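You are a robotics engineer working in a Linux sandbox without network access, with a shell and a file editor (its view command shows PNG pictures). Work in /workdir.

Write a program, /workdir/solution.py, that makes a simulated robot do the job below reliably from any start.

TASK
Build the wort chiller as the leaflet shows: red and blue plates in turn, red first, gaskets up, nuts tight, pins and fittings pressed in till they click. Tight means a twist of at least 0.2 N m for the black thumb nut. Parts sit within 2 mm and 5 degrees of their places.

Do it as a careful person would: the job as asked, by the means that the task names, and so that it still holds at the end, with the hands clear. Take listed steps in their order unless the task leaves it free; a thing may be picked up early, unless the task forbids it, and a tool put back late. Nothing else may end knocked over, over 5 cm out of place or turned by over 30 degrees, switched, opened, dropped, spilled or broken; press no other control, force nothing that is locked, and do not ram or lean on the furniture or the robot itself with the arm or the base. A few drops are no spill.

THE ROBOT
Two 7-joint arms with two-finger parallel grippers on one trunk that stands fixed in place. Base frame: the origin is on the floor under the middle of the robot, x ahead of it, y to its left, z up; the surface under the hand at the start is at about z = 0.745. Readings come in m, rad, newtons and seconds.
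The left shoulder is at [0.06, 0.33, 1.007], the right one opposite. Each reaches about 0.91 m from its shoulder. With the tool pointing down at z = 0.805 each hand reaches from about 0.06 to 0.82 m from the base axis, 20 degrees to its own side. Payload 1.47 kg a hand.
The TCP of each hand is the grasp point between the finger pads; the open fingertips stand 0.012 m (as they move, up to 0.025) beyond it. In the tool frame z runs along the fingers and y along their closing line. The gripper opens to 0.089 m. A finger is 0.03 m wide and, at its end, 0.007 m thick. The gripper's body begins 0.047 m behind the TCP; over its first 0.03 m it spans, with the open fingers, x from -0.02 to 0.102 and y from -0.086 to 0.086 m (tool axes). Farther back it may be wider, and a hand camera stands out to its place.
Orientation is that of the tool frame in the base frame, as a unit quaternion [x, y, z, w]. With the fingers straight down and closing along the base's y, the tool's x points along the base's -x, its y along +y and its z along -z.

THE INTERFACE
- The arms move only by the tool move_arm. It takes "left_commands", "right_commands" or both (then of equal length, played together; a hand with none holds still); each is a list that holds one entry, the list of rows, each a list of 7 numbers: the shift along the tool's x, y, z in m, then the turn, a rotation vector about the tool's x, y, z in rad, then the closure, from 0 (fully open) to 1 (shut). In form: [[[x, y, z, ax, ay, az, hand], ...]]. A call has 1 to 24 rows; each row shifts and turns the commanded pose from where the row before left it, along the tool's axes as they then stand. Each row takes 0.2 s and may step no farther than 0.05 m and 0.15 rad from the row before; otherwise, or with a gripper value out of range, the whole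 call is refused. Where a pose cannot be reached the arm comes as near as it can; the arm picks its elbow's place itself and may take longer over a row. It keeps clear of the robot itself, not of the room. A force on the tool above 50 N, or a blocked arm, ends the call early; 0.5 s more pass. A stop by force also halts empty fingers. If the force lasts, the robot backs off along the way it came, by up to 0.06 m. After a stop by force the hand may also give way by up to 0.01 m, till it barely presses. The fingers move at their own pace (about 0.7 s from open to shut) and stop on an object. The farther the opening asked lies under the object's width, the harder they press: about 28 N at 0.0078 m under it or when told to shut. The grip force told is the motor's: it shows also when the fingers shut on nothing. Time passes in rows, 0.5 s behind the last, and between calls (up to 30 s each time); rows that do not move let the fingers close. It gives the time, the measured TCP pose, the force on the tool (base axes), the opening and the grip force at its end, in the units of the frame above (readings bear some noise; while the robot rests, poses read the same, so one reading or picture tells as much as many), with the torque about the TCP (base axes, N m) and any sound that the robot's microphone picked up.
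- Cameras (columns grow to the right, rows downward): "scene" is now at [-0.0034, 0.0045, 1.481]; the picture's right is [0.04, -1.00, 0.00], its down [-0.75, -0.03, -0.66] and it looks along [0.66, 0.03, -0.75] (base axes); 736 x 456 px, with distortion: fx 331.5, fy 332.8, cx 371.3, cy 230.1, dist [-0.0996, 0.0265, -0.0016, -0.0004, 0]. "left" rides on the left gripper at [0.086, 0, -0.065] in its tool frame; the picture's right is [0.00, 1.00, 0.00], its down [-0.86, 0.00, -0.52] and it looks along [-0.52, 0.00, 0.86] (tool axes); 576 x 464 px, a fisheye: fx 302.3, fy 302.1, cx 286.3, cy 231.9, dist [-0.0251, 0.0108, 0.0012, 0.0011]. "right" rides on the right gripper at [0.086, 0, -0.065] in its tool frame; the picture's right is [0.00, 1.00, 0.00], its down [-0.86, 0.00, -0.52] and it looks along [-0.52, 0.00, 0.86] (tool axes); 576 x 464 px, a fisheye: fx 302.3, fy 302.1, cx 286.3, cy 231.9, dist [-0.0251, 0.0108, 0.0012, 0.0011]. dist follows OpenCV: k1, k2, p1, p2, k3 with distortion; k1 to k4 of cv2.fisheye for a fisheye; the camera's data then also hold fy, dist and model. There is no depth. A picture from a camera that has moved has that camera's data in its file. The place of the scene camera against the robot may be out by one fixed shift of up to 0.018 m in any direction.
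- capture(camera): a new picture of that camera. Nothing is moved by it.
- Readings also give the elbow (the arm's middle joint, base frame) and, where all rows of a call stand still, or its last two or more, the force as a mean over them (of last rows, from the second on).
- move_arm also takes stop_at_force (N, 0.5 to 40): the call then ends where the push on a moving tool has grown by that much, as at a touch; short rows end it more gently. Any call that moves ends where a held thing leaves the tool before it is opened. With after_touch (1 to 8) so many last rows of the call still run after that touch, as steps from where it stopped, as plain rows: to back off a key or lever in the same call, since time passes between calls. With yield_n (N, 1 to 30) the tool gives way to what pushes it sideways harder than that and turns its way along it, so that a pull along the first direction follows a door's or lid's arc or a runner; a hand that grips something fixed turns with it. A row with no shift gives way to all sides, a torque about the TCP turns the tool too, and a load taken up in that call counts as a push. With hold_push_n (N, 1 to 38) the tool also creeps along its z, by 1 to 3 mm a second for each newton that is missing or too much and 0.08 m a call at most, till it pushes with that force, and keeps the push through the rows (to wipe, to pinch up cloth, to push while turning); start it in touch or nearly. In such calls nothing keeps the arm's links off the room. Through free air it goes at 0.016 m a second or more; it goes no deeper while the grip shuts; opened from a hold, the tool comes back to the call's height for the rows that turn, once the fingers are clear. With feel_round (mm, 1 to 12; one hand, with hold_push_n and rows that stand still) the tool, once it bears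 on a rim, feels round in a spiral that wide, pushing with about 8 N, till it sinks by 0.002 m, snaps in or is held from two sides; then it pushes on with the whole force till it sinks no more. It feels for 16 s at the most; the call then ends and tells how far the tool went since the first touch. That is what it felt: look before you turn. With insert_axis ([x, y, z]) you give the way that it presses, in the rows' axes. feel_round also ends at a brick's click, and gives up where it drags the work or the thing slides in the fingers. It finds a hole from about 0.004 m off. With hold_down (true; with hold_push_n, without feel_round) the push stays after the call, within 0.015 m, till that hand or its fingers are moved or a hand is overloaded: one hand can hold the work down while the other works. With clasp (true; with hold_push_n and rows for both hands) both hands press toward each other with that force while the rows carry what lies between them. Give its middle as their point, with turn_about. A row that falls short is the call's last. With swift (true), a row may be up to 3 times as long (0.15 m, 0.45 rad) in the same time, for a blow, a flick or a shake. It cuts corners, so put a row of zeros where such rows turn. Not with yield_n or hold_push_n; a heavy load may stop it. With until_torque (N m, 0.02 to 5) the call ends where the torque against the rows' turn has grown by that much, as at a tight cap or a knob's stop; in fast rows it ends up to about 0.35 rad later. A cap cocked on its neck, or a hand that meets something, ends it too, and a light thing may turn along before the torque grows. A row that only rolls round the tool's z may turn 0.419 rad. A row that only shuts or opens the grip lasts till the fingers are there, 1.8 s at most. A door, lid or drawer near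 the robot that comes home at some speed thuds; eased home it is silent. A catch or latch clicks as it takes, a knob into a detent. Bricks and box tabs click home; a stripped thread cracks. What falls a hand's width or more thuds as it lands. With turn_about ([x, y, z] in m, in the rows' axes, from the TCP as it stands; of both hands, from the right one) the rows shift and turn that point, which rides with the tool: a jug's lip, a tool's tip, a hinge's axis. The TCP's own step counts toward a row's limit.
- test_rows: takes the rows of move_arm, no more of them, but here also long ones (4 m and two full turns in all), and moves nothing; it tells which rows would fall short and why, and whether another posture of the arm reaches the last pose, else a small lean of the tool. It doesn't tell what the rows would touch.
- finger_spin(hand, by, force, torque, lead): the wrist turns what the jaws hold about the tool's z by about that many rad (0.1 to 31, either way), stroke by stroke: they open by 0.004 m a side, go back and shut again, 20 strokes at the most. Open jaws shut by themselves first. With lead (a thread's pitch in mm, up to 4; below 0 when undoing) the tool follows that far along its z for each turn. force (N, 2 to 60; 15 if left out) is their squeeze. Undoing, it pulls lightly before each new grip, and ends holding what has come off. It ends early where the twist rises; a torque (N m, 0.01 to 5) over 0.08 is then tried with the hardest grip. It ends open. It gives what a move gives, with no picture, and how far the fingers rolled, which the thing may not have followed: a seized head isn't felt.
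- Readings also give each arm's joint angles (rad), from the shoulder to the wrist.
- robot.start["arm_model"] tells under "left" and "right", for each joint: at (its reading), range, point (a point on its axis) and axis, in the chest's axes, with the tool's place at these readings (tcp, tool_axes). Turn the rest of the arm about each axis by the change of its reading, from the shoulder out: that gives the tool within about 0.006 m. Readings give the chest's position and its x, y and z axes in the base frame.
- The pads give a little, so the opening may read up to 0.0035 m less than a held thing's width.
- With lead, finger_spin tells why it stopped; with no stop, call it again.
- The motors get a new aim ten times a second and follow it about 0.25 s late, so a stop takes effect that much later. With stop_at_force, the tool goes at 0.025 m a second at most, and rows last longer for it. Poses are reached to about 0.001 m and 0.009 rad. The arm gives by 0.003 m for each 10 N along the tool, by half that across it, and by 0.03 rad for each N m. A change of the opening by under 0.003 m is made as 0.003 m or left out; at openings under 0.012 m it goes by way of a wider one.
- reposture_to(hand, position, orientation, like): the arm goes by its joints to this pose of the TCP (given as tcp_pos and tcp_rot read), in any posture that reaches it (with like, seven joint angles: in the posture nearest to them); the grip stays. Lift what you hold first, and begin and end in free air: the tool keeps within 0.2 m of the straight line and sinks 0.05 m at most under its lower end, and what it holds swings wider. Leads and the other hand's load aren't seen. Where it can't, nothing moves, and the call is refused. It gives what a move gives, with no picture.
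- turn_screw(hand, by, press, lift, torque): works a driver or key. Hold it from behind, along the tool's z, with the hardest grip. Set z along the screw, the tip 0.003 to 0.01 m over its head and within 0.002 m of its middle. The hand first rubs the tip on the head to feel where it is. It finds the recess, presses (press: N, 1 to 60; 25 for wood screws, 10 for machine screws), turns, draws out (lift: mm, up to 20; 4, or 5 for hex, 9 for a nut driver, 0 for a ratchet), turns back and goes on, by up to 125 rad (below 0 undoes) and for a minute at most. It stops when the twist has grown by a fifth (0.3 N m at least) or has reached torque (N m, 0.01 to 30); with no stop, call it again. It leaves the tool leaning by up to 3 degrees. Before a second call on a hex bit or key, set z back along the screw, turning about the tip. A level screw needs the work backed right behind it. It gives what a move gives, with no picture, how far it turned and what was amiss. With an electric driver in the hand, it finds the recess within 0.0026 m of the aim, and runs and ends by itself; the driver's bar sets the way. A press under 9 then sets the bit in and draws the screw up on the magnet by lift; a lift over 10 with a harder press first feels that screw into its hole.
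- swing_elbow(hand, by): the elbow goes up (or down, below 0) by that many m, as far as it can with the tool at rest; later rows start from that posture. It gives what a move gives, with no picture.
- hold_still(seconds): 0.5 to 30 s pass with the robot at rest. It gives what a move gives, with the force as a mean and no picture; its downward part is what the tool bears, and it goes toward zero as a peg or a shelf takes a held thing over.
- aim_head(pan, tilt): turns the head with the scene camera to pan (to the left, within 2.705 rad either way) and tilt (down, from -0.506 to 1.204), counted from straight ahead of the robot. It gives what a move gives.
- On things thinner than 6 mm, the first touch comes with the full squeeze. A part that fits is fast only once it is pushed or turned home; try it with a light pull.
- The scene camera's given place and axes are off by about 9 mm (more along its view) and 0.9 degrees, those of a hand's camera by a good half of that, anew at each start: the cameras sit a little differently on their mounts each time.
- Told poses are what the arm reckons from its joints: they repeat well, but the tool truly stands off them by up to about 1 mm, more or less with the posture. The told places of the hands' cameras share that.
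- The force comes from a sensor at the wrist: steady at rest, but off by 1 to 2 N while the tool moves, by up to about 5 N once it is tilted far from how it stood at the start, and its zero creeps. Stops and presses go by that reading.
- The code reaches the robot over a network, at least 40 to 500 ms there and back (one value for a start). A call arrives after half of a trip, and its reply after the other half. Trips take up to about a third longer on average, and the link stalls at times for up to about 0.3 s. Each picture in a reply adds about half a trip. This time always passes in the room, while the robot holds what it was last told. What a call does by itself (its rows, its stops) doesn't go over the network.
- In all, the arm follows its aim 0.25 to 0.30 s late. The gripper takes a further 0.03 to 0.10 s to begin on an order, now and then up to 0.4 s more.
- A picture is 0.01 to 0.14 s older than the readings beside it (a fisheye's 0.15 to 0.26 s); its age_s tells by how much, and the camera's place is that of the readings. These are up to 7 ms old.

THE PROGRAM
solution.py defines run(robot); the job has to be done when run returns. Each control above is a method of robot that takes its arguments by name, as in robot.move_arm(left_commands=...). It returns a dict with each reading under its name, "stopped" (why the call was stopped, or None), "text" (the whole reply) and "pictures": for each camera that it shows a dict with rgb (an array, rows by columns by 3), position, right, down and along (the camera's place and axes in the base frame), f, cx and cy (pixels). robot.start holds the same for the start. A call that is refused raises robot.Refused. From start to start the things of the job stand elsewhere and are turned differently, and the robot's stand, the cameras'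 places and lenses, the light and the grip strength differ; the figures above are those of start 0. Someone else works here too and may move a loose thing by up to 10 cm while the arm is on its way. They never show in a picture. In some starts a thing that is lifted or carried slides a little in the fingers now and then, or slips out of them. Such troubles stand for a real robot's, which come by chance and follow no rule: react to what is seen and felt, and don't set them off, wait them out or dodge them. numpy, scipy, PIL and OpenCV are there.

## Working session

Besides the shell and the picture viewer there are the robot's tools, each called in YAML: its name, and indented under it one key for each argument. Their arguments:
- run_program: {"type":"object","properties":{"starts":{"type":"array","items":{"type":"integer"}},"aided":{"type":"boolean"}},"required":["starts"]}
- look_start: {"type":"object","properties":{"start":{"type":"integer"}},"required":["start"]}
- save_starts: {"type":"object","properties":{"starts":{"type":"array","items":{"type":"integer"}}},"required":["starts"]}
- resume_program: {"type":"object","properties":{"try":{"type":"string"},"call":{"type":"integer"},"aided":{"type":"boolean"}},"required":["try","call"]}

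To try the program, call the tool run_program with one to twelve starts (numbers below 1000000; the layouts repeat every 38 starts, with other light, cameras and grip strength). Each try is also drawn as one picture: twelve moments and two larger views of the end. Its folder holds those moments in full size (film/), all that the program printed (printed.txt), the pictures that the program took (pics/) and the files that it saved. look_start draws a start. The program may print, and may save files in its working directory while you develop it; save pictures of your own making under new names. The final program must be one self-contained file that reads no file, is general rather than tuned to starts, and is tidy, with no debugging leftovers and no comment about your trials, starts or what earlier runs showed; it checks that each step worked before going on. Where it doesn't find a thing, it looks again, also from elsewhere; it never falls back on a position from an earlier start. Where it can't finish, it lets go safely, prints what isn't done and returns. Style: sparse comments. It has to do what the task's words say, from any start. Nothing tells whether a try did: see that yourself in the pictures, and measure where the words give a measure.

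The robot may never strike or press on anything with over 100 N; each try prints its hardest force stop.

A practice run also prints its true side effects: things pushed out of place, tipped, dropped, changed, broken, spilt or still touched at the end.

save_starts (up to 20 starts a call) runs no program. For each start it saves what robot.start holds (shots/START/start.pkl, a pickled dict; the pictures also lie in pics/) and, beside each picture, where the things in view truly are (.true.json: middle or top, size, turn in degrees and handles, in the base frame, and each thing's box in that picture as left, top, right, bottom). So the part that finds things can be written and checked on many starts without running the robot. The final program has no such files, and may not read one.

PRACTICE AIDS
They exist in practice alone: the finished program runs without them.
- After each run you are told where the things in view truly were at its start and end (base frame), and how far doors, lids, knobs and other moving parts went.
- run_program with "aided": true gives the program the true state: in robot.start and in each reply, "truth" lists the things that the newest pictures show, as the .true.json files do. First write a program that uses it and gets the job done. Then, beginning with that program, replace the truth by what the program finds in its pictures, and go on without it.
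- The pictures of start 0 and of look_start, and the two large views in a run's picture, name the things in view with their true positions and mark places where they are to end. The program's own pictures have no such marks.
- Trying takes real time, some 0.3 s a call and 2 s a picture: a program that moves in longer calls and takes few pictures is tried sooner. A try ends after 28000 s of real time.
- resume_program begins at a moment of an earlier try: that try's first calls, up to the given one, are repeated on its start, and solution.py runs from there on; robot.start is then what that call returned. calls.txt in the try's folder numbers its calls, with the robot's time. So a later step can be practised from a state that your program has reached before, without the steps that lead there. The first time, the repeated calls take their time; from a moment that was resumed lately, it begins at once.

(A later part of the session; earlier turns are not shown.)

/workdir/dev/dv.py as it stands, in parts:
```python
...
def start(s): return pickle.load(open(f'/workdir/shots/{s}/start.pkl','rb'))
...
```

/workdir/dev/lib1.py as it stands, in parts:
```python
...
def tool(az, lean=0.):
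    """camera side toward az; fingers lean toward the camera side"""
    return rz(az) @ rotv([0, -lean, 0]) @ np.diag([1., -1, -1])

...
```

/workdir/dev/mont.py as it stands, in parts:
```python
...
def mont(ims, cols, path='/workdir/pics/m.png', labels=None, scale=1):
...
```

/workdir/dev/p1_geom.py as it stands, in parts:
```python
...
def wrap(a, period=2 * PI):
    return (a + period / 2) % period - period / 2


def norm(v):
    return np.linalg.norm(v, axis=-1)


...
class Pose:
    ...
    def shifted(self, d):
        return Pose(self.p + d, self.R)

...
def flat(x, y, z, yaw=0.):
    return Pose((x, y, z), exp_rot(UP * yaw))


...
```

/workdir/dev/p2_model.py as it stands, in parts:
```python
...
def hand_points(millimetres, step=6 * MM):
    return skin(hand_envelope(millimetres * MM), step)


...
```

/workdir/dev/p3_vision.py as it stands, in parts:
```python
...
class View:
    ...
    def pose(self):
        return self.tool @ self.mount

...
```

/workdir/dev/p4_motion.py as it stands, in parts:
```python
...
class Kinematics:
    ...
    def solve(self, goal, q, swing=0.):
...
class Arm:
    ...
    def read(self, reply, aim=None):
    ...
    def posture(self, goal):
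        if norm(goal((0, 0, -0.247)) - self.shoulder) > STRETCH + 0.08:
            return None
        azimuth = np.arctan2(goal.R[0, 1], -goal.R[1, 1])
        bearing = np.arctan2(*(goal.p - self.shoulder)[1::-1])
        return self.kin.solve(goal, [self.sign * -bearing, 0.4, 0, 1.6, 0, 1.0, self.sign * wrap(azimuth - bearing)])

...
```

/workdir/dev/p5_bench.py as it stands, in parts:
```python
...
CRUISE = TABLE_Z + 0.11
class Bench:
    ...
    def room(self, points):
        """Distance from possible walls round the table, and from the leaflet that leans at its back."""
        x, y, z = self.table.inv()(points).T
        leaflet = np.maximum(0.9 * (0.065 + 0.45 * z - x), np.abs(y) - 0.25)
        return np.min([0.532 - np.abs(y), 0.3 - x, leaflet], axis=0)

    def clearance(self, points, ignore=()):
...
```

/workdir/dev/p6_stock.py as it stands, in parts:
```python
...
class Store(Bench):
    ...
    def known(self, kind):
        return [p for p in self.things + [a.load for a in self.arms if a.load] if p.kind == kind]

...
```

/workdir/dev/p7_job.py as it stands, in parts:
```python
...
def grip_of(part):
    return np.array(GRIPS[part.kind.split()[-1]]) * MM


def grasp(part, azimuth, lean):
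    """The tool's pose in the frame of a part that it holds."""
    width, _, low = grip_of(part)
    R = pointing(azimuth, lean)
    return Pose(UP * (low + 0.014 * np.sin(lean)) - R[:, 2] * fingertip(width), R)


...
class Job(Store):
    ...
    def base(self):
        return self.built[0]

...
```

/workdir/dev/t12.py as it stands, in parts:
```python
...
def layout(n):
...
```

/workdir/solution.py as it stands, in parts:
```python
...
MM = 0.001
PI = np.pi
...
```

```bash
cd /workdir/dev; cat p6_stock.py p7_job.py
```

```text
# ---------------------------------------------------------------- keeping track of the parts

STOCK = {'red plate': 4, 'blue plate': 4, 'cover': 1, 'base': 1, 'holder': 1, 'thermometer': 1, 'pin': 2, 'nut': 4,
         'red fitting': 2, 'blue fitting': 2}
SOCKETS = {'pin': [flat(-HOLDER_PITCH, 0, 6 * MM), flat(0, 0, 6 * MM)], 'thermometer': [flat(HOLDER_PITCH, 0, 29 * MM)]}
ROUND = ('pin', 'nut', 'red fitting', 'blue fitting', 'thermometer')
SURE = 0.58


def leeway(part):
    return 4, 4, 0.7, 0.2, 0.2, 0 if part.kind in ROUND else 3


class Store(Bench):
    """Finds the parts, and finds them again when they have been moved."""

    def known(self, kind):
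        return [p for p in self.things + [a.load for a in self.arms if a.load] if p.kind == kind]

    def lacking(self):
        return [kind for kind, count in STOCK.items() if len(self.known(kind)) < count]

    def calibrate(self, arm, views):
        mount_by_fingers(views)
        plates = [p for kind in ('red plate', 'blue plate')
                  for score, p in candidates(views, kind, self.table @ flat(-0.09, 0, 0), (0.21, 0.53), 4) if score > 0.35]
        good = len(plates) > 1 and mount_by_plates(views, plates) > 0.8
        arm.mount = views[0].mount
        return good

    def survey(self):
        first = {arm: arm.view(self.robot.start) for arm in self.arms}
        self.find_table(list(first.values()))
        for arm in self.arms:
            self.park(arm)
        views = self.tour()
        self.arms = [arm for arm in self.arms if len(views[arm]) > 2]
        if not all([self.calibrate(arm, views[arm]) for arm in self.arms]):
            more = self.tour(turn=0.5)
            views = {arm: views[arm] + more[arm] for arm in self.arms}
            if not all([self.calibrate(arm, views[arm]) for arm in self.arms]):
                raise Trouble('the hand cameras could not be calibrated')
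        for arm in self.arms:
            first[arm].mount = arm.mount
        views = [view for arm in self.arms for view in views[arm]]
        self.find_table(views + [first[arm] for arm in self.arms])
        self.restock(views)

    def guesses(self, views, kind, around):
        if kind in SOCKETS:
            return [Part(kind, holder.pose @ socket) for holder in self.known('holder') for socket in SOCKETS[kind]]
        region, half = self.table @ flat(-0.09, 0, 0), (0.215, 0.525)
        if around is not None:
            region, half = Pose(around, self.table.R), [0.13 + Part(kind, Pose()).radius] * 2
        return [part for score, part in candidates(views, kind, region, half, STOCK[kind] + 10) if score > 0.3]

    def vacant(self, part):
        x, y, _ = self.table.inv()(part.pose.p)
        probe = part.pose([(0, 0, 3 * MM), (0, 0, 17 * MM)])
        beneath = ('holder',) if part.kind in SOCKETS else ('rest',) if 'plate' in part.kind else ()
        return abs(x) < 0.3 and abs(y) < 0.52 and all(p.distance(probe).min() > 3 * MM
                                                      for p in self.things if p.kind not in beneath)

    def enter(self, part):
        {'base': self.built, 'holder': self.fixed}.get(part.kind, self.loose).append(part)
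        if 'plate' in part.kind:
            self.fixed.append(Part('rest', part.pose))

    def confirm(self, views, part):
        """Fits a part where it was last seen; it is struck off the list if the pictures don't show it there."""
        before = part.pose
        if fit(views, [part], self.things, leeway(part)) > SURE - 0.08:
            return True
        self.loose = [p for p in self.loose if p is not part]
        self.fixed = [p for p in self.fixed if p is not part and norm(p.pose.p - before.p) > 0.02]
        part.pose = before
        return False

    def collect(self, views, around=None):
        """Enters the missing parts that the pictures show; gives the places that are worth a closer look."""
        hints = []
        for kind in self.lacking():
            for part in self.guesses(views, kind, around):
                if len(self.known(kind)) < STOCK[kind] and self.vacant(part):
                    guess = Part(kind, part.pose)
                    if fit(nearest(views, part), [part], self.things, leeway(part)) > SURE:
                        self.enter(part)
                    else:
                        hints.append(guess)
        return [p.pose.p for p in hints if p.kind in self.lacking() and self.vacant(p)]

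    def look_at(self, point, height=0.13, skip=0):
        """A picture of a place from above; skip picks another side to see it from."""
        options = []
        for arm in sorted(self.arms, key=lambda a: (a.load is not None, norm(a.shoulder - point))):
            bearing = np.arctan2(*(point - arm.shoulder)[1::-1])
            for turn, back in product((0, 1.2, -1.2, 2.4), (0, 0.05, 0.1)):
                goal = Pose((*point[:2], TABLE_Z + height), pointing(bearing + turn, 2 * back))
                goal = goal.shifted(-back * goal.R[:, 0] * [1, 1, 0])
                if (arm, turn) not in [o[:2] for o in options] and arm.posture(self.aloft(arm, goal)) is not None \
                        and self.room(goal(self.bulk(arm))).min() > 0.01:
                    options.append((arm, turn, self.aloft(arm, goal)))
        if not options:
            return []
        arm, _, goal = options[skip % len(options)]
        self.travel(arm, goal)
        if not arm.load and arm.gap < 0.06:
            arm.grip(FULL_GAP)
        return [arm.look()]

    def restock(self, views, around=None):
        """Looks, and looks again from elsewhere, till no part is missing."""
        hints = self.collect(views, around)
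        for k in range(2 if around is not None else 0):
            if self.lacking():
                views = views + self.look_at(around, 0.2, k)
                self.recheck(views[-1:], around, 0.25)
                hints = self.collect(views[1:] or views, around)
        for turn in (0.5, -0.5, None):
            for point in hints[:4]:
                if self.lacking():
                    self.collect(self.look_at(point) or views, point)
            if not self.lacking() or turn is None:
                break
            views = [view for own in self.tour(turn).values() for view in own]
            self.recheck(views, self.table.p, 1)
            hints = self.collect(views)
        if self.lacking():
            raise Trouble('not found: ' + ', '.join(self.lacking()))

    def recheck(self, views, around, radius):
        """Makes sure that the things in plain view round a place are still where they were."""
        for part in self.known('holder') + list(self.loose):
            others = [p for p in self.things if p is not part]
            marks = part.pose(skin(part.shape[:1], 1)[1::2] + UP * 2 * MM)
            seen = [v for v in nearest(views, part) if v.shows(marks, others).all()]
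            if seen and norm((part.pose.p - around)[:2]) < radius:
                self.confirm(seen, part)
# ---------------------------------------------------------------- the job

# width in the grip, opening on the way there, height of the fingertips over the part's foot (mm)
GRIPS = {'pin': (8, 24, 31), 'plate': (52, 61, -2), 'cover': (22, 36, 13.5), 'nut': (24, 36, 4),
         'fitting': (18, 30, 7), 'thermometer': (32, 44, 0)}
LEANS = np.radians([0, 8, 15, 22, 30, 38])


def grip_of(part):
    return np.array(GRIPS[part.kind.split()[-1]]) * MM


def grasp(part, azimuth, lean):
    """The tool's pose in the frame of a part that it holds."""
    width, _, low = grip_of(part)
    R = pointing(azimuth, lean)
    return Pose(UP * (low + 0.014 * np.sin(lean)) - R[:, 2] * fingertip(width), R)


def upright(pose):
    return flat(*pose.p, pose.yaw)


class Job(Store):
    @property
    def base(self):
        return self.built[0]

    def strain(self, arm, tool, gap, ignore, top):
        """How awkward a pose is for an arm: infinite where it is out of reach or too tight."""
        q = arm.posture(tool)
        if q is None or abs(q[6]) > 2.7 or arm.kin.solve(Pose((*tool.p[:2], max(top, tool.p[2])), tool.R), q) is None:
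            return np.inf
        links = arm.kin.links(q)[1]
        room = min(self.clearance(tool(hand_points(round(gap / MM))), ignore), self.room(links).min() - 0.05)
        stretch = norm(links[3] - arm.shoulder)
        return np.inf if room < 1.5 * MM else max(8 * MM - room, 0) / (3 * MM) + max(stretch - 0.61, 0) / 0.02

    def ways(self, arm, part, seat, lean):
        """Ways to take a part and to hold it on its seat, as (strain, grasp, turned seat)."""
        width, opening, _ = grip_of(part)
        ignore = [part]
        if 'plate' in part.kind:
            ignore += self.known('rest') + self.built
        count = 24 if part.kind in ROUND else 4 if part.kind == 'cover' else 2
        azimuths = np.arange(count) * 2 * PI / count
        grasps = [grasp(part, a, lean) for a in azimuths]
        top = CRUISE + 0.004 + max(grasps[0].p[2], 0.03) + 0.02 * (part.kind == 'thermometer')
        takes = [self.strain(arm, upright(part.pose) @ g, opening, ignore, top) for g in grasps]
        if min(takes) == np.inf:
            return []
        puts = [self.strain(arm, self.base.pose @ seat @ g, width + 8 * MM, ignore, top) for g in grasps]
        return [(takes[i] + puts[j] + 3 * lean + 0.02 * abs(wrap((j - i) * 2 * PI / count + self.base.pose.yaw - part.pose.yaw)),
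                 grasps[i], seat @ flat(0, 0, 0, azimuths[j] - azimuths[i]))
                for i, j in product(range(count), repeat=2) if part.kind in ROUND or (i - j) % (count // 2) == 0]

    def plan(self, kind, seat):
        best = (np.inf,)
        for arm in sorted(self.arms, key=lambda a: a is not self.active):
            for part in sorted((p for p in self.loose if p.kind == kind), key=lambda p: norm(p.pose.p - arm.shoulder)):
                for lean in LEANS:
                    if 3 * lean < best[0]:
                        options = [(cost, arm, part, *way) for cost, *way in self.ways(arm, part, seat, lean)]
                        best = min([best] + options, key=lambda option: option[0])
                if best[0] < 4:
                    return best[1:]
        if best[0] == np.inf:
            raise Trouble(f'no hand can take a {kind} to its place')
        return best[1:]

    def fetch(self, kind, seat):
        """Picks up a part for a seat on the base; gives the arm, and the seat turned to suit the hand."""
        for _ in range(6):
            arm, part, hold, turned = self.plan(kind, seat)
            if self.approach(arm, part, hold) and self.take(arm, part, hold):
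                return arm, turned
            if self.lacking():
                self.restock([arm.last_view], part.pose.p)
        raise Trouble(f'a {kind} could not be picked up')

    def approach(self, arm, part, hold):
        planned, (_, opening, low) = part.pose.p, grip_of(part)
        self.travel(arm, self.aloft(arm, upright(part.pose) @ hold))
        arm.grip(opening)
        view = arm.look()
        self.recheck([view], planned, 0.16)
        if self.lacking() or not self.confirm([view], part) or norm(part.pose.p - planned) > 6 * MM:
            return False
        height = max(s.centre[2] + s.half[2] for s in part.shape) - low
        if not arm.move((upright(part.pose) @ hold).raised(height + 0.02)):
            return False
        return self.confirm([arm.look()], part) and norm(part.pose.p - planned) < 8 * MM

    def take(self, arm, part, hold):
        width, opening, _ = grip_of(part)
        goal = upright(part.pose) @ hold
        arm.move(Pose((*goal.p[:2], arm.aim.p[2]), goal.R), goal, stop_at_force=6)
        if arm.pose.p[2] - goal.p[2] < 2.5 * MM:
            arm.grip(0)
            if abs(arm.gap - width) < 2.5 * MM:
                self.loose.remove(part)
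                arm.load, arm.hold = part, arm.pose.inv() @ part.pose
                arm.hold.p[1] = 0
                arm.move(arm.aim.raised(0.022), step=0.008)
                arm.move(self.aloft(arm, arm.aim))
                self.check_load(arm)
                return True
            arm.grip(opening)
        arm.move(self.aloft(arm, arm.pose))
        self.confirm([arm.look()], part)
        return False

    def check_load(self, arm):
        if abs(arm.gap - grip_of(arm.load)[0]) > 4 * MM:
            raise Trouble(f'the {arm.load.kind} slipped out of the hand')

    def locate(self, arm, view):
        """Fits what has been built so far as one body."""
        marks = [p for p in self.built if p.kind in ('base', 'pin', 'cover')]
        before = self.base.pose
        good = fit([view], marks, self.things + [arm.load] * bool(arm.load), (3, 3, 0.8, 0.15, 0.15, 2), (8, 4, 2.5, 2.5))
        change = self.base.pose @ before.inv()
        for part in self.built:
            if part not in marks:
                part.pose = change @ part.pose
        if good < 0.5:
            raise Trouble('the base is not where it was')

    def measure_load(self, arm, view):
        part = arm.load
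        part.pose = view.tool @ arm.hold
        pads = Pose(view.tool((0, 0, 0.015)), flat(0, 0, 0, np.arctan2(view.tool.R[0, 1], -view.tool.R[1, 1])).R)
        sigma = (1.5, 0.3, 1, 0.4, 3, {'cover': 2}.get(part.kind, 0 if part.kind in ROUND else 0.5))
        good = fit([view], [part], self.things, sigma, frame=pads)
        if good > 0.5:
            arm.hold = view.tool.inv() @ part.pose
        return good

    def over(self, arm, seat, height):
        return (upright(self.base.pose) @ seat).raised(height) @ arm.hold.inv()

    def sight(self, arm, seat, height):
        """Holds the load over its seat, or a wide one beside it, and measures both."""
        goal = self.over(arm, seat, height)
        if arm.load.kind not in ROUND:
            marks = self.base.pose([(x * i, y * j, z) for i, j in CORNERS
                                    for x, y, z in ((STUD_X, STUD_Y, STUD_TOP), (PIN_X, 0, 0.069), (0.1, 0.05, 0.025))])
            options = [goal.shifted(self.base.pose.R[:, 1] * d) for d in (0.1, -0.1, 0.12, -0.12)]
            options = [g for g in options if arm.posture(g) is not None and self.room(g(self.bulk(arm))).min() > 0.01]
            goal = max(options, default=goal, key=lambda g: arm.preview(g).shows(
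                marks, [Part(arm.load.kind, g @ arm.hold)]).sum() - 5 * norm(g.p - arm.shoulder))
        self.travel(arm, goal)
        view = arm.look()
        self.check_load(arm)
        self.measure_load(arm, view)
        self.locate(arm, view)

    def left_to_go(self, arm, seat):
        return arm.load.pose.p[2] - self.base.pose(seat.p)[2]

    def release(self, arm, seat, rise):
        part, arm.load = arm.load, None
        arm.grip(grip_of(part)[0] + 9 * MM)
        arm.aim = arm.pose
        arm.move(arm.aim.raised(rise))
        part.pose = self.base.pose @ seat
        self.built.append(part)
        return part

    def stack(self, kind, level):
        """Lays a plate or the cover over the pins."""
        arm, seat = self.fetch(kind, flat(0, 0, BASE_H + level * PLATE_H))
        clear = STUD_TOP - seat.p[2]
        entry = clear if kind == 'cover' else 12 * MM + PIN_L - seat.p[2]
        for _ in range(4):
            self.sight(arm, seat, clear + 0.022)
            arm.move(self.over(arm, seat, clear + 0.02))
            arm.settle(self.over(arm, seat, entry + 5 * MM), arm.hold.p)
            arm.lower(entry + 9 * MM, 7 if kind == 'cover' else 5, yield_n=1.5)
            if self.left_to_go(arm, seat) < 6 * MM:
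                break
            arm.move(self.aloft(arm, arm.aim))
        else:
            raise Trouble(f'the {kind} does not go over the pins')
        part = self.release(arm, seat, 0.035 + clear)
        view = arm.look()
        good = fit([view], [part], self.things, (2, 2, 2, 0.7, 0.7, 1.5))
        if kind != 'cover':
            self.locate(arm, view)
        off = (self.base.pose @ seat).inv() @ part.pose
        if good < 0.5 or abs(off.p[2]) > 2.5 * MM or off.tilt > 0.03:
            raise Trouble(f'the {kind} does not lie flat')

    def enter_hole(self, arm, seat, entry, force):
        """Lowers a small part till it has gone in, or over, by a few millimetres."""
        for attempt in range(4):
            self.sight(arm, seat, entry + 0.026)
            arm.settle(self.over(arm, seat, entry + 4 * MM), arm.hold.p)
            arm.lower(entry + 6 * MM, force, yield_n=1.5)
            if self.left_to_go(arm, seat) > entry - 2 * MM and not arm.clicked and attempt:
                arm.read(arm.send([[0] * 6 + [arm.closure]], hold_push_n=8, feel_round=4,
                                  insert_axis=(-arm.pose.R[2]).tolist()))
            if self.left_to_go(arm, seat) < entry - 2 * MM or arm.clicked:
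                return
            arm.move(arm.aim.raised(0.025))
        raise Trouble(f'the {arm.load.kind} does not find its place')

    def press_in(self, kind, seat, entry):
        arm, seat = self.fetch(kind, seat)
        arm.clicked = False
        self.enter_hole(arm, seat, entry, 10)
        for force in (18, 26):
            if not arm.clicked:
                arm.lower(0.035, force)
        part = self.release(arm, seat, 0.05)
        view = arm.look()
        good = fit([view], [part], self.things, (1, 1, 3, 0.5, 0.5, 0))
        if not arm.clicked:
            raise Trouble(f'the {kind} has not clicked')

    def put_nut(self, corner):
        seat = flat(corner[0] * STUD_X, corner[1] * STUD_Y, STUD_TOP - 16 * MM)
        arm, seat = self.fetch('nut', seat)
        self.enter_hole(arm, seat, 16 * MM, 4)
        nut = self.release(arm, seat, 0.045)
        good = fit([arm.look()], [nut], self.things, (0.7, 0.7, 4, 0.5, 0.5, 0))

    def steps(self):
        yield 'finding the parts', self.survey
        for k in (1, -1):
            yield 'a guide pin', partial(self.press_in, 'pin', flat(k * PIN_X, 0, 12 * MM), 12 * MM)
        for level in range(8):
            yield f'plate {level + 1}', partial(self.stack, ('red plate', 'blue plate')[level % 2], level)
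        yield 'the cover', partial(self.stack, 'cover', 8)
        for corner in CORNERS:
            yield 'a nut', partial(self.put_nut, corner)
```

```bash
cd /workdir/dev; for f in dv.py y0.py y1.py fake.py t12.py; do echo "### $f"; cat $f; echo; done; nproc; ls /workdir /workdir/runs | head -80
```

```text
### dv.py
import pickle, sys, time, json, glob
for _f in sorted(glob.glob('/workdir/dev/p[0-9]*.py')): exec(compile(open(_f).read(),_f,'exec'))
from mont import mont
np.set_printoptions(precision=3, suppress=True, linewidth=160)
NOM=Pose((0.0863,0,-0.0648),np.array([[0,1,0],[-0.8557,0,-0.5175],[-0.5175,0,0.8557]]).T/1.0)
u,_,vt=np.linalg.svd(NOM.R); NOM.R=u@vt
def draw(view, traces, scale=2, gamma=0.8):
    im=cv2.resize((255*(view.data['rgb']/255.)**gamma).astype(np.uint8),None,fx=scale,fy=scale,interpolation=cv2.INTER_CUBIC)
    for t in traces:
        if not len(t): continue
        for u,g in zip(view.project(t.part.pose(t.local)),t.agreement()):
            x,y=np.round((u+0.5)*scale-1).astype(int)
            im[y:y+2,x:x+2]=(0,255,0) if g else (255,0,255)
    return im
def truth(s):
    d={}
    for c in ['scene','left','right']:
        for t in json.load(open(f'/workdir/shots/{s%38}/pics/000_{c}.true.json'))['things']: d[(t['name'],tuple(t['centre']))]=t
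    K={'chiller base':'base','red chiller plate':'red plate','blue chiller plate':'blue plate','chiller cover plate':'cover','brass guide pin':'pin','black thumb nut':'nut'}
    return [Part(K[t['name']],flat(*t['centre'][:2],t['foot_top_z'][0],np.radians(t['yaw']))) for t in d.values()]
def oldview(c,mount=NOM):
    return View(c,Pose(c['tcp'],told_pose(c).R@NOM.R.T),mount,c['gap'])
from scipy.spatial import cKDTree
def regress(fn, x0, pairs, others, free, prior=1.0, reaches=(4,3,2.5,2.5), bias=True):
    """fit shape parameters (mm) together with the freedoms; fn(params, view) -> shape"""
    x=np.array(x0,float); b=0.
    for reach in reaches:
        for v,p in pairs: p.shape=fn(x,v)
        if free: refine(pairs,others,free,[reach])
        n=len(x)+1; N=n+6*len(free); rows=[]
        for v,p in pairs:
            t=Trace(v,p,others,2.0)
            if len(t)<6: continue
            t.measure(reach); r,g=t.residual(); eye=p.pose.inv()(v.pose.p); step=max(2.0*norm(p.pose.p-v.pose.p)/v.focal[0],0.8*MM)
            pts=lambda sh: np.vstack([s.edges(eye,step)[0] for s in sh if s.traced])
            A=pts(p.shape); idx=cKDTree(A).query(t.local)[1]; J=np.zeros((len(t),N))
            for k in range(len(x)):
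                B=pts(fn(x+1e-7*np.eye(len(x))[k],v))
                if len(B)!=len(A): B=2*A-pts(fn(x-1e-7*np.eye(len(x))[k],v))
                J[:,k]=(((B-A)[idx]/1e-7)@p.pose.R.T*g).sum(1)
            J[:,len(x)]=-1*bias
            for k,f in enumerate(free):
                j=f.jacobian(t,g)
                if j is not None: J[:,n+6*k:n+6*k+6]=j
            rows.append((J,r,t.weight))
        J,r,w0=(np.concatenate(a) for a in zip(*rows))
        P=np.r_[[1/prior**2]*len(x),10,np.concatenate([f.sigma**-2 for f in free]+[[]])]; X=np.r_[x-x0,0,np.concatenate([f.x for f in free]+[[]])]
        d=np.zeros(N)
        for it in range(5):
            w=0.5*w0/(1+((r+J@d)/(0.2*reach))**2); H=J.T@(J*w[:,None])+np.diag(P); d=-np.linalg.solve(H,J.T@(w*r)+P*X)
        x=x+d[:len(x)]; b=d[len(x)]
        for k,f in enumerate(free): f.x=f.x+d[n+6*k:n+6*k+6]; f.apply()
    for v,p in pairs: p.shape=fn(x,v)
    print('params',x,'sd',np.sqrt(np.diag(np.linalg.inv(H)))[:len(x)],'bias %.2f med %.2f n %d'%(b,np.median(abs(r+J@d)[w0>.3]),len(r)))
    return x
def start(s): return pickle.load(open(f'/workdir/shots/{s}/start.pkl','rb'))
def start_views(s):
    st=start(s); out=[View(st['pictures']['scene'])]
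    for c in ('left','right'):
        d=st['pictures'][c]; out.append(View(d,Pose(st[c+'_tcp_pos'],told_pose(d).R@NOMINAL_MOUNT.R.T),NOMINAL_MOUNT,st[c+'_finger_gap']))
    return out
def shots(run):
    out=[]
    with open(glob.glob(f'/workdir/runs/*{run}*/shots.pkl')[-1] if '/' not in run else run,'rb') as f:
        while True:
            try: d=pickle.load(f)
            except EOFError: break
            d['rgb']=cv2.imdecode(d['png'],1); out.append(d)
    return out
def view_of(d,mount=None): 
    v=View(d,Pose(d['tcp'],told_pose(d).R@NOMINAL_MOUNT.R.T),mount or Pose(*d['mount']),d['gap']); v.side=d['side']; return v
def survey14(s):
    CAL=pickle.load(open('/workdir/dev/cal14.pkl','rb'))
    return [view_of(d,Pose(*CAL[s,d['side']])) for d in shots(f'014_start{s}')[2:]], (flat(0.8,0.01,0.745) if s!=49 else flat(.573,-.562,0.745,-PI/4))
def crop(v,parts,others,half=50,scale=3,at=None):
    ts=[Trace(v,p,others,2.5) for p in parts]; im=draw(v,ts,scale); u=(v.project(at if at is not None else parts[0].pose((0,0,.015)))*scale).astype(int); h=half*scale
    im=np.pad(im,((h,h),(h,h),(0,0))); u=np.clip(u,0,np.array(im.shape[1::-1])-2*h); return im[u[1]:u[1]+2*h,u[0]:u[0]+2*h]

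### y0.py
import pickle, time, traceback
np.set_printoptions(precision=4, suppress=True, linewidth=200)
SHOTS=[]
_view=Arm.view
def _v(s,reply):
    v=_view(s,reply); d=dict(v.data); d.pop('rgb')
    d.update(png=cv2.imencode('.png',v.data['rgb'])[1],tcp=v.tool.p,gap=v.gap,side=s.side,n=getattr(s.robot,'n',0),mount=(s.mount.p,s.mount.R),truth=reply.get('truth'),name=STAGE[0])
    v.shot=len(SHOTS); SHOTS.append(d)
    with open('shots.pkl','ab') as f: pickle.dump(d,f)
    return v
Arm.view=_v
STAGE=['']
class Log:
    def __init__(s,r): s.r=r; s.start=r.start; s.Refused=r.Refused; s.n=0; s.t=0
    def __getattr__(s,name):
        def f(**k):
            t0=time.time()
            try: r=getattr(s.r,name)(**k)
            except s.Refused as e: print('   REFUSED',name,e); raise
            s.n+=1; s.t=r.get('time_s',0); open('times.txt','a').write('%d %s real %.1f sim %.1f %s\n'%(s.n,name,time.time()-t0,s.t,STAGE[0]))
            extra=[l for l in r['text'].split('\n') if l.strip() and not l.startswith(('left_','right_','time_s','chest','head pan')) and 'joints allow' not in l]
            if name!='capture' and (extra or r.get('stopped')): print('   #%d'%s.n,name,'>>',' | '.join(extra).replace('the force on the tool changed by as much as was asked; the commanded pose now lies on the row\'s line, as far along as the tool got','FORCE')[:300])
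            return r
        return f

### y1.py
def run(robot):
    robot=Log(robot); B=Bench(robot)
    B.find_table([a.view(robot.start) for a in B.arms]); print('table',B.table.p,B.table.yaw)
    pickle.dump({k:v for k,v in robot.start.items() if k!='pictures'},open('start.pkl','wb'))
    for a in B.arms: B.park(a); print('parked',a.pose.p,a.q)
    V=B.tour(); print({a.side:len(v) for a,v in V.items()},robot.t)
    B.park(B.active)

### fake.py
# kinematics-only stand-in for the robot
from dv import *
class Fake:
    class Refused(Exception): pass
    def __init__(s,n):
        s.start=start(n); s.state=dict(s.start); s.kin={k:Kinematics(s.start['arm_model'][k],np.array(s.start['chest position'])) for k in ('left','right')}; s.log=[]
    def put(s,side,pose,q):
        s.state.update({side+'_tcp_pos':pose.p,side+'_tcp_rot':Rotation.from_matrix(pose.R).as_quat(),side+'_joint angles':q,'text':'','stopped':None}); return dict(s.state)
    def reposture_to(s,hand,position,orientation,like):
        s.log.append(('jump',hand,np.round(position,3))); return s.put(hand,Pose(position,Rotation.from_quat(orientation).as_matrix()),np.array(like))
    def move_arm(s,**k):
        side='left' if 'left_commands' in k else 'right'; P=Pose(s.state[side+'_tcp_pos'],Rotation.from_quat(s.state[side+'_tcp_rot']).as_matrix()); q=np.array(s.state[side+'_joint angles'])
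        for r in k[side+'_commands'][0]:
            P=P@Pose(r[:3],exp_rot(r[3:6])); q2=s.kin[side].solve(P,q,q[2])
            if q2 is None: s.log.append(('SHORT',side,P.p.round(3)))
            else: q=q2
        s.state[side+'_finger_gap']=FULL_GAP*(1-r[6]); s.log.append(('move',side,P.p.round(3))); return s.put(side,P,q)
    def hold_still(s,seconds): return dict(s.state)
    def capture(s,camera): return dict(s.state)

### t12.py
# offline plan check on all layouts (true poses; holder from pins; fittings from start pictures)
from fake import *
import os
def layout(n):
    r=Fake(n); J=Job(r); J.table=flat(0.8,0.01,0.745) if n!=11 else flat(.573,-.562,0.745,-PI/4)
    T=truth(n); pins=[t for t in T if t.kind=='pin']
    for t in T: J.enter(t)
    pins.sort(key=lambda p:-J.table.inv()(p.pose.p)[1]); d=pins[1].pose.p-pins[0].pose.p
    H=flat(*pins[1].pose.p[:2],.745,np.arctan2(d[1],d[0])); J.enter(Part('holder',H)); J.enter(Part('thermometer',H@SOCKETS['thermometer'][0]))
    if os.path.exists('fit38.pkl'): F=pickle.load(open('fit38.pkl','rb'))
    else: F={}
    if n not in F:
        V=start_views(n)[1:]; F[n]=[]
        for kind in ('red fitting','blue fitting'):
            c=[p for a,p in candidates(V[:1],kind,J.table@flat(-.17,.4,0),(.13,.12),8) if J.vacant(p) and all(q.distance(p.pose([[0,0,.017]]))[0]>0.012 for q in J.things)][:2]
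            F[n]+=[(kind,p.pose.p) for p in c]
        pickle.dump(F,open('fit38.pkl','wb'))
    for kind,p in F[n]: J.enter(Part(kind,flat(*p)))
    if n==11: J.arms=J.arms[1:]
    return r,J
if __name__=='__main__':
  for n in map(int,sys.argv[1].split(',')) if len(sys.argv)>1 else range(38):
    r,J=layout(n); t0=time.time(); out=[]; J.active=J.arms[0]
    C=BASE_H+8*PLATE_H
    seq=[('pin',flat(k*PIN_X,0,.012)) for k in (1,-1)]+[(('red plate','blue plate')[l%2],flat(0,0,BASE_H+l*PLATE_H)) for l in range(8)]+[('cover',flat(0,0,C))]
    seq+=[('nut',flat(i*STUD_X,j*STUD_Y,STUD_TOP-.016)) for i,j in CORNERS]+[(('red' if i==j else 'blue')+' fitting',flat(i*PORT_X,j*PORT_Y,C+.008)) for i,j in CORNERS]+[('thermometer',flat(0,0,C+.036))]
    for kind,seat in seq:
        try:
            arm,part,hold,turned=J.plan(kind,seat)
            cost=min(c for c,*_ in J.ways(arm,part,seat,np.arccos(-hold.R[2,2])))
            out.append('%s%s%d/%.0f'%(kind.split()[-1][:2],arm.side[0].upper(),round(np.degrees(np.arccos(-hold.R[2,2]))),cost))
            J.loose.remove(part); part.pose=J.base.pose@turned; J.built.append(part); J.active=arm
        except Trouble as e: out.append('FAIL:'+kind)
    print(n,' '.join(out),'%.0fs'%(time.time()-t0),flush=True)

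2
/workdir:
__pycache__
dev
layouts.txt
pics
runs
shots
solution.py
start0

/workdir/runs:
003_start0
004_start0
005_start0
006_start0
007_start0
008_start0
009_start0
010_start0
011_start0
012_start0
013_start0
013_start1
013_start10
013_start11
013_start2
013_start3
013_start4
013_start5
013_start6
013_start7
013_start8
013_start9
014_start41
014_start49
014_start53
014_start55
014_start56
014_start58
014_start69
014_start71
```

```bash
cd /workdir; ls start0/pics pics | head -50; cat layouts.txt | head -45; cat dev/mont.py
```

```text
pics:
m.png
m2.png

start0/pics:
000_left.json
000_left.png
000_right.json
000_right.png
000_scene.json
000_scene.png
--- 0 [0.3653, 0.3891, 1.0986] [0.564, -0.0443, 1.0221] [-0.0001, 0.0001, 1.0069] [0.045, 0.848]
   black thumb nut [((0.562, 0.339, 0.753), -92.0), ((0.563, 0.263, 0.753), -113.0), ((0.538, 0.097, 0.753), -91.0), ((0.582, 0.149, 0.753), -84.0)]
   blue chiller plate [((0.597, -0.16, 0.762), 1.0), ((0.767, 0.298, 0.762), 5.0), ((0.602, -0.415, 0.762), 1.0), ((0.754, 0.467, 0.762), 5.0)]
   brass guide pin [((0.625, 0.329, 0.779), -88.0), ((0.627, 0.274, 0.779), -88.0)]
   chiller base [((0.676, 0.007, 0.789), -75.0)]
   chiller cover plate [((0.783, -0.25, 0.762), -96.0)]
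   red chiller plate [((0.774, 0.213, 0.762), 5.0), ((0.76, 0.383, 0.762), 5.0), ((0.6, -0.33, 0.762), 1.0), ((0.598, -0.245, 0.762), 1.0)]
--- 1 [0.4283, 0.319, 1.0678] [0.4606, -0.0449, 1.0016] [-0.0, -0.0, 1.0071] [0.014, 0.822]
   black thumb nut [((0.66, 0.341, 0.753), -108.0), ((0.548, 0.295, 0.753), -71.0), ((0.572, 0.242, 0.753), -110.0), ((0.554, 0.176, 0.753), -120.0)]
   blue chiller plate [((0.609, -0.187, 0.762), -2.0), ((0.772, 0.267, 0.762), -5.0), ((0.599, -0.442, 0.762), -2.0), ((0.785, 0.437, 0.762), -5.0)]
   brass guide pin [((0.645, 0.262, 0.779), -88.0), ((0.647, 0.207, 0.779), -88.0)]
   chiller base [((0.653, -0.009, 0.789), -90.0)]
   chiller cover plate [((0.778, -0.254, 0.762), -85.0)]
   red chiller plate [((0.765, 0.183, 0.762), -5.0), ((0.779, 0.352, 0.762), -5.0), ((0.602, -0.357, 0.762), -2.0), ((0.606, -0.272, 0.762), -2.0)]
--- 2 [0.3988, 0.3553, 1.077] [0.3883, -0.0502, 1.0617] [-0.0, 0.0, 1.007] [0.009, 0.85]
   black thumb nut [((0.587, 0.321, 0.753), -78.0), ((0.583, 0.271, 0.753), -96.0), ((0.578, 0.217, 0.753), -77.0), ((0.55, 0.127, 0.753), -118.0)]
   blue chiller plate [((0.633, -0.186, 0.762), -1.0), ((0.766, 0.275, 0.762), -2.0), ((0.628, -0.441, 0.762), -1.0), ((0.772, 0.445, 0.762), -2.0)]
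   brass guide pin [((0.641, 0.337, 0.779), -91.0), ((0.641, 0.282, 0.779), -91.0)]
   chiller base [((0.65, -0.004, 0.789), -86.0)]
   chiller cover plate [((0.79, -0.221, 0.762), -91.0)]
   red chiller plate [((0.762, 0.19, 0.762), -2.0), ((0.769, 0.36, 0.762), -2.0), ((0.63, -0.356, 0.762), -1.0), ((0.632, -0.271, 0.762), -1.0)]
--- 3 [0.4037, 0.3497, 1.0738] [0.4626, 0.0147, 1.039] [0.0, -0.0002, 1.007] [-0.099, 0.853]
   black thumb nut [((0.56, 0.348, 0.753), -87.0), ((0.547, 0.262, 0.753), -73.0), ((0.567, 0.219, 0.753), -90.0), ((0.54, 0.157, 0.753), -89.0)]
   blue chiller plate [((0.627, -0.186, 0.762), 0.0), ((0.77, 0.286, 0.762), -7.0), ((0.628, -0.441, 0.762), 0.0), ((0.791, 0.455, 0.762), -7.0)]
   brass guide pin [((0.635, 0.295, 0.779), -98.0), ((0.628, 0.241, 0.779), -98.0)]
   chiller base [((0.665, 0.005, 0.789), -122.0)]
   chiller cover plate [((0.781, -0.253, 0.762), -91.0)]
   red chiller plate [((0.76, 0.202, 0.762), -7.0), ((0.78, 0.371, 0.762), -7.0), ((0.628, -0.356, 0.762), 0.0), ((0.628, -0.271, 0.762), 0.0)]
--- 4 [0.3504, 0.3961, 1.0985] [0.5002, 0.023, 1.0188] [-0.0001, 0.0, 1.0069] [0.037, 0.838]
   black thumb nut [((0.546, 0.339, 0.753), -103.0), ((0.547, 0.274, 0.753), -99.0), ((0.555, 0.214, 0.753), -83.0), ((0.547, 0.109, 0.753), -95.0)]
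   blue chiller plate [((0.62, -0.177, 0.762), -2.0), ((0.767, 0.301, 0.762), -4.0), ((0.612, -0.431, 0.762), -2.0), ((0.778, 0.47, 0.762), -4.0)]
   brass guide pin [((0.63, 0.301, 0.779), -95.0), ((0.626, 0.246, 0.779), -95.0)]
   chiller base [((0.659, -0.006, 0.789), -85.0)]
   chiller cover plate [((0.786, -0.245, 0.762), -93.0)]
   red chiller plate [((0.761, 0.216, 0.762), -4.0), ((0.772, 0.386, 0.762), -4.0), ((0.614, -0.346, 0.762), -2.0), ((0.617, -0.261, 0.762), -2.0)]
--- 5 [0.3499, 0.4031, 1.0985] [0.5163, 0.0243, 1.0] [0.0, -0.0001, 1.0071] [-0.014, 0.864]
   black thumb nut [((0.537, 0.352, 0.753), -84.0), ((0.554, 0.264, 0.753), -91.0), ((0.538, 0.214, 0.753), -80.0), ((0.561, 0.161, 0.753), -100.0)]
   blue chiller plate [((0.585, -0.189, 0.762), 9.0), ((0.766, 0.296, 0.762), 7.0), ((0.627, -0.441, 0.762), 9.0), ((0.746, 0.465, 0.762), 7.0)]
   brass guide pin [((0.622, 0.337, 0.779), -90.0), ((0.623, 0.282, 0.779), -90.0)]
   chiller base [((0.599, 0.018, 0.789), -95.0)]
   chiller cover plate [((0.797, -0.226, 0.762), -93.0)]
   red chiller plate [((0.776, 0.212, 0.762), 7.0), ((0.756, 0.38, 0.762), 7.0), ((0.613, -0.357, 0.762), 9.0), ((0.599, -0.273, 0.762), 9.0)]
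--- 6 [0.3695, 0.388, 1.0986] [0.4583, -0.0664, 1.0012] [0.0, 0.0001, 1.007] [-0.009, 0.845]
   black thumb nut [((0.567, 0.347, 0.753), -72.0), ((0.636, 0.335, 0.753), -61.0), ((0.56, 0.23, 0.753), -79.0), ((0.564, 0.152, 0.753), -75.0)]
   blue chiller plate [((0.594, -0.179, 0.762), 6.0), ((0.758, 0.282, 0.762), 6.0), ((0.62, -0.432, 0.762), 6.0), ((0.74, 0.451, 0.762), 6.0)]
import cv2, numpy as np
def mont(ims, cols, path='/workdir/pics/m.png', labels=None, scale=1):
    out=[]
    h=max(i.shape[0] for i in ims); w=max(i.shape[1] for i in ims)
    for k,im in enumerate(ims):
        if im.ndim==2: im=np.dstack([im]*3)
        c=np.zeros((h,w,3),np.uint8); c[:im.shape[0],:im.shape[1]]=np.clip(im,0,255)
        if scale!=1: c=cv2.resize(c,None,fx=scale,fy=scale,interpolation=cv2.INTER_CUBIC if scale>1 else cv2.INTER_AREA)
        if labels is not None: cv2.putText(c,str(labels[k]),(4,16),0,0.55,(255,255,0),2)
        out.append(c)
    while len(out)%cols: out.append(out[0]*0)
    cv2.imwrite(path,np.vstack([np.hstack(out[i:i+cols]) for i in range(0,len(out),cols)])[...,::-1])
from lib0 import project, rays, on_plane
def ortho(c, o, ex, ey, xr, yr, res=0.0002, grid=0.01):
    xs=np.arange(xr[0],xr[1],res); ys=np.arange(yr[1],yr[0],-res)
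    X,Y=np.meshgrid(xs,ys)
    P=np.asarray(o)+X[...,None]*np.asarray(ex)+Y[...,None]*np.asarray(ey)
    uv=project(c,P.reshape(-1,3)).reshape(*X.shape,2).astype(np.float32)
    im=cv2.remap(np.ascontiguousarray(c['rgb']),uv[...,0],uv[...,1],cv2.INTER_CUBIC)
    if grid:
        for gx in np.arange(np.ceil(xr[0]/grid),xr[1]/grid)*grid:
            for gy in np.arange(np.ceil(yr[0]/grid),yr[1]/grid)*grid:
                u,v=int(round((gx-xr[0])/res)),int(round((yr[1]-gy)/res))
                cv2.drawMarker(im,(u,v),(0,255,0) if abs(gx)>1e-6 and abs(gy)>1e-6 else (255,0,255),cv2.MARKER_CROSS,5)
    return im
def top(c,x,y,z,yaw,xr,yr,**k):
    a=np.radians(yaw)
    return ortho(c,[x,y,z],[np.cos(a),np.sin(a),0],[-np.sin(a),np.cos(a),0],xr,yr,**k)
def side(c,x,y,z,xr,yr,**k):
    d=np.array([x,y,0])-c['position']*[1,1,0]; d/=np.linalg.norm(d)
    return ortho(c,[x,y,z],[d[1],-d[0],0],[0,0,1],xr,yr,**k)
```

View /workdir/start0/pics/000_scene.png

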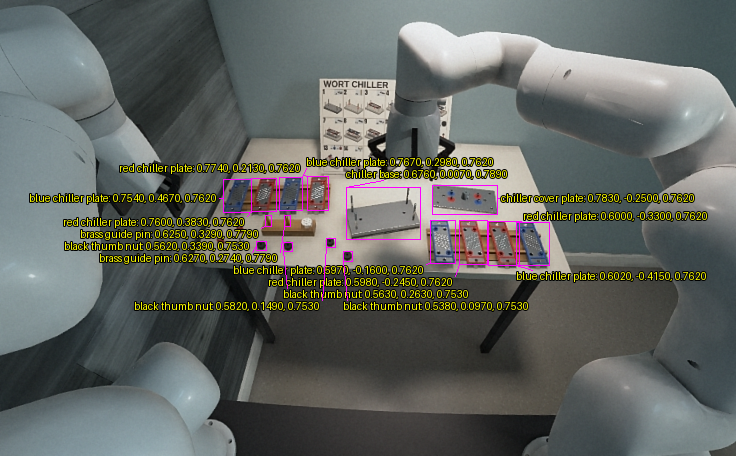

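```bash
cd /workdir/dev; cat > t13.py <<'EOF'
from t12 import *
def why(J,arm,tool,gap,ignore,top):
    q=arm.posture(tool)
    if q is None: return 'reach'
    if abs(q[6])>2.7: return 'q7'
    if arm.kin.solve(Pose((*tool.p[:2], max(top, tool.p[2])), tool.R), q) is None: return 'top'
    links=arm.kin.links(q)[1]
    return 'c%.1f w%.1f s%.3f'%(J.clearance(tool(hand_points(round(gap/MM))),ignore)*1e3,(J.room(links).min()-.05)*1e3,norm(links[3]-arm.shoulder))
for n in map(int,sys.argv[1].split(',')):
    r,J=layout(n); print('---',n,J.base.pose.p,np.degrees(J.base.pose.yaw))
    for p in J.loose:
        if 'plate' in p.kind or p.kind=='cover':
            arm=min(J.arms,key=lambda a:norm(a.shoulder-p.pose.p)); width,opening,_=grip_of(p)
            print(p.kind,p.pose.p,arm.side,'%.3f'%norm((p.pose.p-arm.shoulder)[:2]))
            az=min(np.arange(4)*PI/2 if p.kind=='cover' else (0,PI),key=lambda a:abs(wrap(a+p.pose.yaw-np.arctan2(*(p.pose.p-arm.shoulder)[1::-1]))))
            for lean in LEANS:
                g=grasp(p,az,lean); top=CRUISE+.004+max(g.p[2],.03); ig=[p]+J.known('rest')+J.built
                print('   ',round(np.degrees(lean)),why(J,arm,p.pose@g,opening,ig,top),'|',[why(J,arm,J.base.pose@flat(0,0,.05,k)@g,width+.008,ig,top) for k in (0,PI)])
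EOF
python t13.py 18,11 | grep -A6 -E "^---|0.4[0-9]+ +0.76|right 0.[78]" | head -90
```

```text
--- 18 [0.663 0.    0.745] -52.99999999999999
red plate [0.768 0.195 0.76 ] left 0.721
    0 reach | ['c157.9 w221.0 s0.614', 'q7']
    8 c16.6 w134.0 s0.609 | ['c163.3 w234.0 s0.580', 'reach']
    15 c16.8 w151.5 s0.579 | ['c167.8 w244.2 s0.552', 'reach']
    22 c16.9 w167.4 s0.552 | ['c172.0 w252.9 s0.528', 'reach']
    30 c16.9 w183.3 s0.528 | ['c174.1 w261.0 s0.508', 'reach']
--
blue plate [ 0.616 -0.45   0.76 ] right 0.569
    0 c-0.5 w22.0 s0.493 | ['c157.9 w220.9 s0.614', 'c157.9 w221.0 s0.614']
    8 c-0.5 w22.0 s0.457 | ['c163.3 w234.0 s0.610', 'c153.9 w208.1 s0.621']
    15 c-0.5 w22.0 s0.428 | ['c167.8 w244.1 s0.608', 'c150.3 w195.9 s0.628']
    22 c-0.5 w22.0 s0.406 | ['c172.0 w252.9 s0.607', 'top']
    30 c-0.5 w22.0 s0.415 | ['c174.1 w261.0 s0.609', 'reach']
    38 c-0.5 w22.0 s0.433 | ['c176.3 w267.0 s0.612', 'reach']
--
blue plate [0.768 0.45  0.76 ] left 0.718
    0 top | ['c157.9 w221.0 s0.614', 'q7']
    8 c16.6 w42.0 s0.606 | ['c163.3 w234.0 s0.580', 'reach']
    15 c16.8 w42.0 s0.576 | ['c167.8 w244.2 s0.552', 'reach']
    22 c16.9 w42.0 s0.549 | ['c172.0 w252.9 s0.528', 'reach']
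    30 c16.9 w42.0 s0.525 | ['c174.1 w261.0 s0.508', 'reach']
    38 c16.8 w42.0 s0.525 | ['c176.3 w264.7 s0.501', 'reach']
cover [ 0.793 -0.277  0.745] right 0.735
    0 reach | ['c153.1 w228.4 s0.616', 'reach']
    8 c23.0 w113.1 s0.622 | ['c167.2 w246.0 s0.578', 'reach']
    15 c37.9 w130.8 s0.592 | ['c180.1 w248.1 s0.547', 'reach']
    22 c53.2 w146.9 s0.564 | ['c189.7 w242.5 s0.518', 'reach']
    30 c63.3 w158.6 s0.538 | ['c191.9 w241.9 s0.490', 'reach']
    38 c65.9 w143.0 s0.530 | ['c194.2 w254.0 s0.484', 'reach']
--- 11 [ 0.488 -0.484  0.745] -98.0
red plate [ 0.674 -0.394  0.76 ] right 0.617
    0 c16.2 w126.1 s0.542 | ['c138.3 w201.4 s0.383', 'c138.3 w201.4 s0.383']
    8 c16.5 w147.8 s0.513 | ['c143.7 w214.4 s0.378', 'c134.3 w188.5 s0.393']
    15 c16.6 w165.3 s0.492 | ['c148.2 w224.6 s0.377', 'c130.7 w176.4 s0.405']
    22 c16.7 w181.2 s0.477 | ['c152.4 w233.3 s0.380', 'c127.2 w163.5 s0.418']
    30 c16.8 w197.1 s0.467 | ['c154.6 w241.5 s0.385', 'c123.1 w148.3 s0.435']
--
red plate [ 0.795 -0.275  0.76 ] right 0.737
    0 reach | ['c138.3 w201.4 s0.383', 'c138.3 w201.4 s0.383']
    8 top | ['c143.7 w214.4 s0.378', 'c134.3 w188.5 s0.393']
    15 c16.6 w122.1 s0.619 | ['c148.2 w224.6 s0.377', 'c130.7 w176.4 s0.405']
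    22 c16.7 w122.1 s0.603 | ['c152.4 w233.3 s0.380', 'c127.2 w163.5 s0.418']
    30 c16.8 w122.1 s0.589 | ['c154.6 w241.5 s0.385', 'c123.1 w148.3 s0.435']
    38 c16.7 w122.1 s0.580 | ['c156.7 w247.5 s0.392', 'c116.4 w132.7 s0.452']
--
blue plate [ 0.856 -0.215  0.76 ] right 0.804
    0 reach | ['c138.3 w201.4 s0.383', 'c138.3 w201.4 s0.383']
    8 reach | ['c143.7 w214.4 s0.378', 'c134.3 w188.5 s0.393']
    15 reach | ['c148.2 w224.6 s0.377', 'c130.7 w176.4 s0.405']
    22 reach | ['c152.4 w233.3 s0.380', 'c127.2 w163.5 s0.418']
    30 reach | ['c154.6 w241.5 s0.385', 'c123.1 w148.3 s0.435']
    38 reach | ['c156.7 w247.5 s0.392', 'c116.4 w132.7 s0.452']
```

```bash
cd /workdir/dev; cat > t14.py <<'EOF'
from t12 import *
exec(open('t13.py').read().split('for n in map')[0].split('\n',1)[1])
r,J=layout(11); arm=J.arms[0]
p=max((p for p in J.loose if 'plate' in p.kind),key=lambda p:norm(p.pose.p-arm.shoulder)); print(p.pose.p,np.degrees(p.pose.yaw))
ig=[p]+J.known('rest')+J.built
for az in (0,PI):
  for off in (0,-.02,-.035,-.05):
    for lean in (15,22,30,38,45,52,60):
        g=grasp(p,az,np.radians(lean)); g=g.shifted(off*np.array([np.cos(az),0,0])); top=CRUISE+.004+max(g.p[2],.03)
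        w=why(J,arm,p.pose@g,.061,ig,top)
        if w!='reach': print(az,off,lean,w)
EOF
python t14.py; python - <<'EOF'
import sys; sys.path.insert(0,'/workdir/dev')
from dv import *
ims=[cv2.resize(start(n)['pictures']['scene']['rgb'],None,fx=.33,fy=.33,interpolation=cv2.INTER_AREA) for n in range(38)]
mont(ims,6,labels=list(range(38)))
EOF
```

```text
[ 0.856 -0.215  0.76 ] -45.0
0 0 45 c14.0 w36.5 s0.641
0 0 52 c12.0 w36.5 s0.636
0 0 60 c8.1 w36.5 s0.634
0 -0.02 38 c14.0 w36.5 s0.639
0 -0.02 45 c14.0 w36.5 s0.633
0 -0.02 52 c12.0 w36.5 s0.629
0 -0.02 60 c8.1 w36.5 s0.628
0 -0.035 30 top
0 -0.035 38 c14.0 w36.5 s0.633
0 -0.035 45 c14.0 w36.5 s0.628
0 -0.035 52 c12.0 w36.5 s0.625
0 -0.035 60 c8.1 w36.5 s0.623
0 -0.05 30 c14.0 w36.5 s0.637
0 -0.05 38 c14.0 w36.5 s0.628
0 -0.05 45 c14.0 w36.5 s0.623
0 -0.05 52 c14.0 w36.5 s0.620
0 -0.05 60 c7.0 w36.5 s0.619
```

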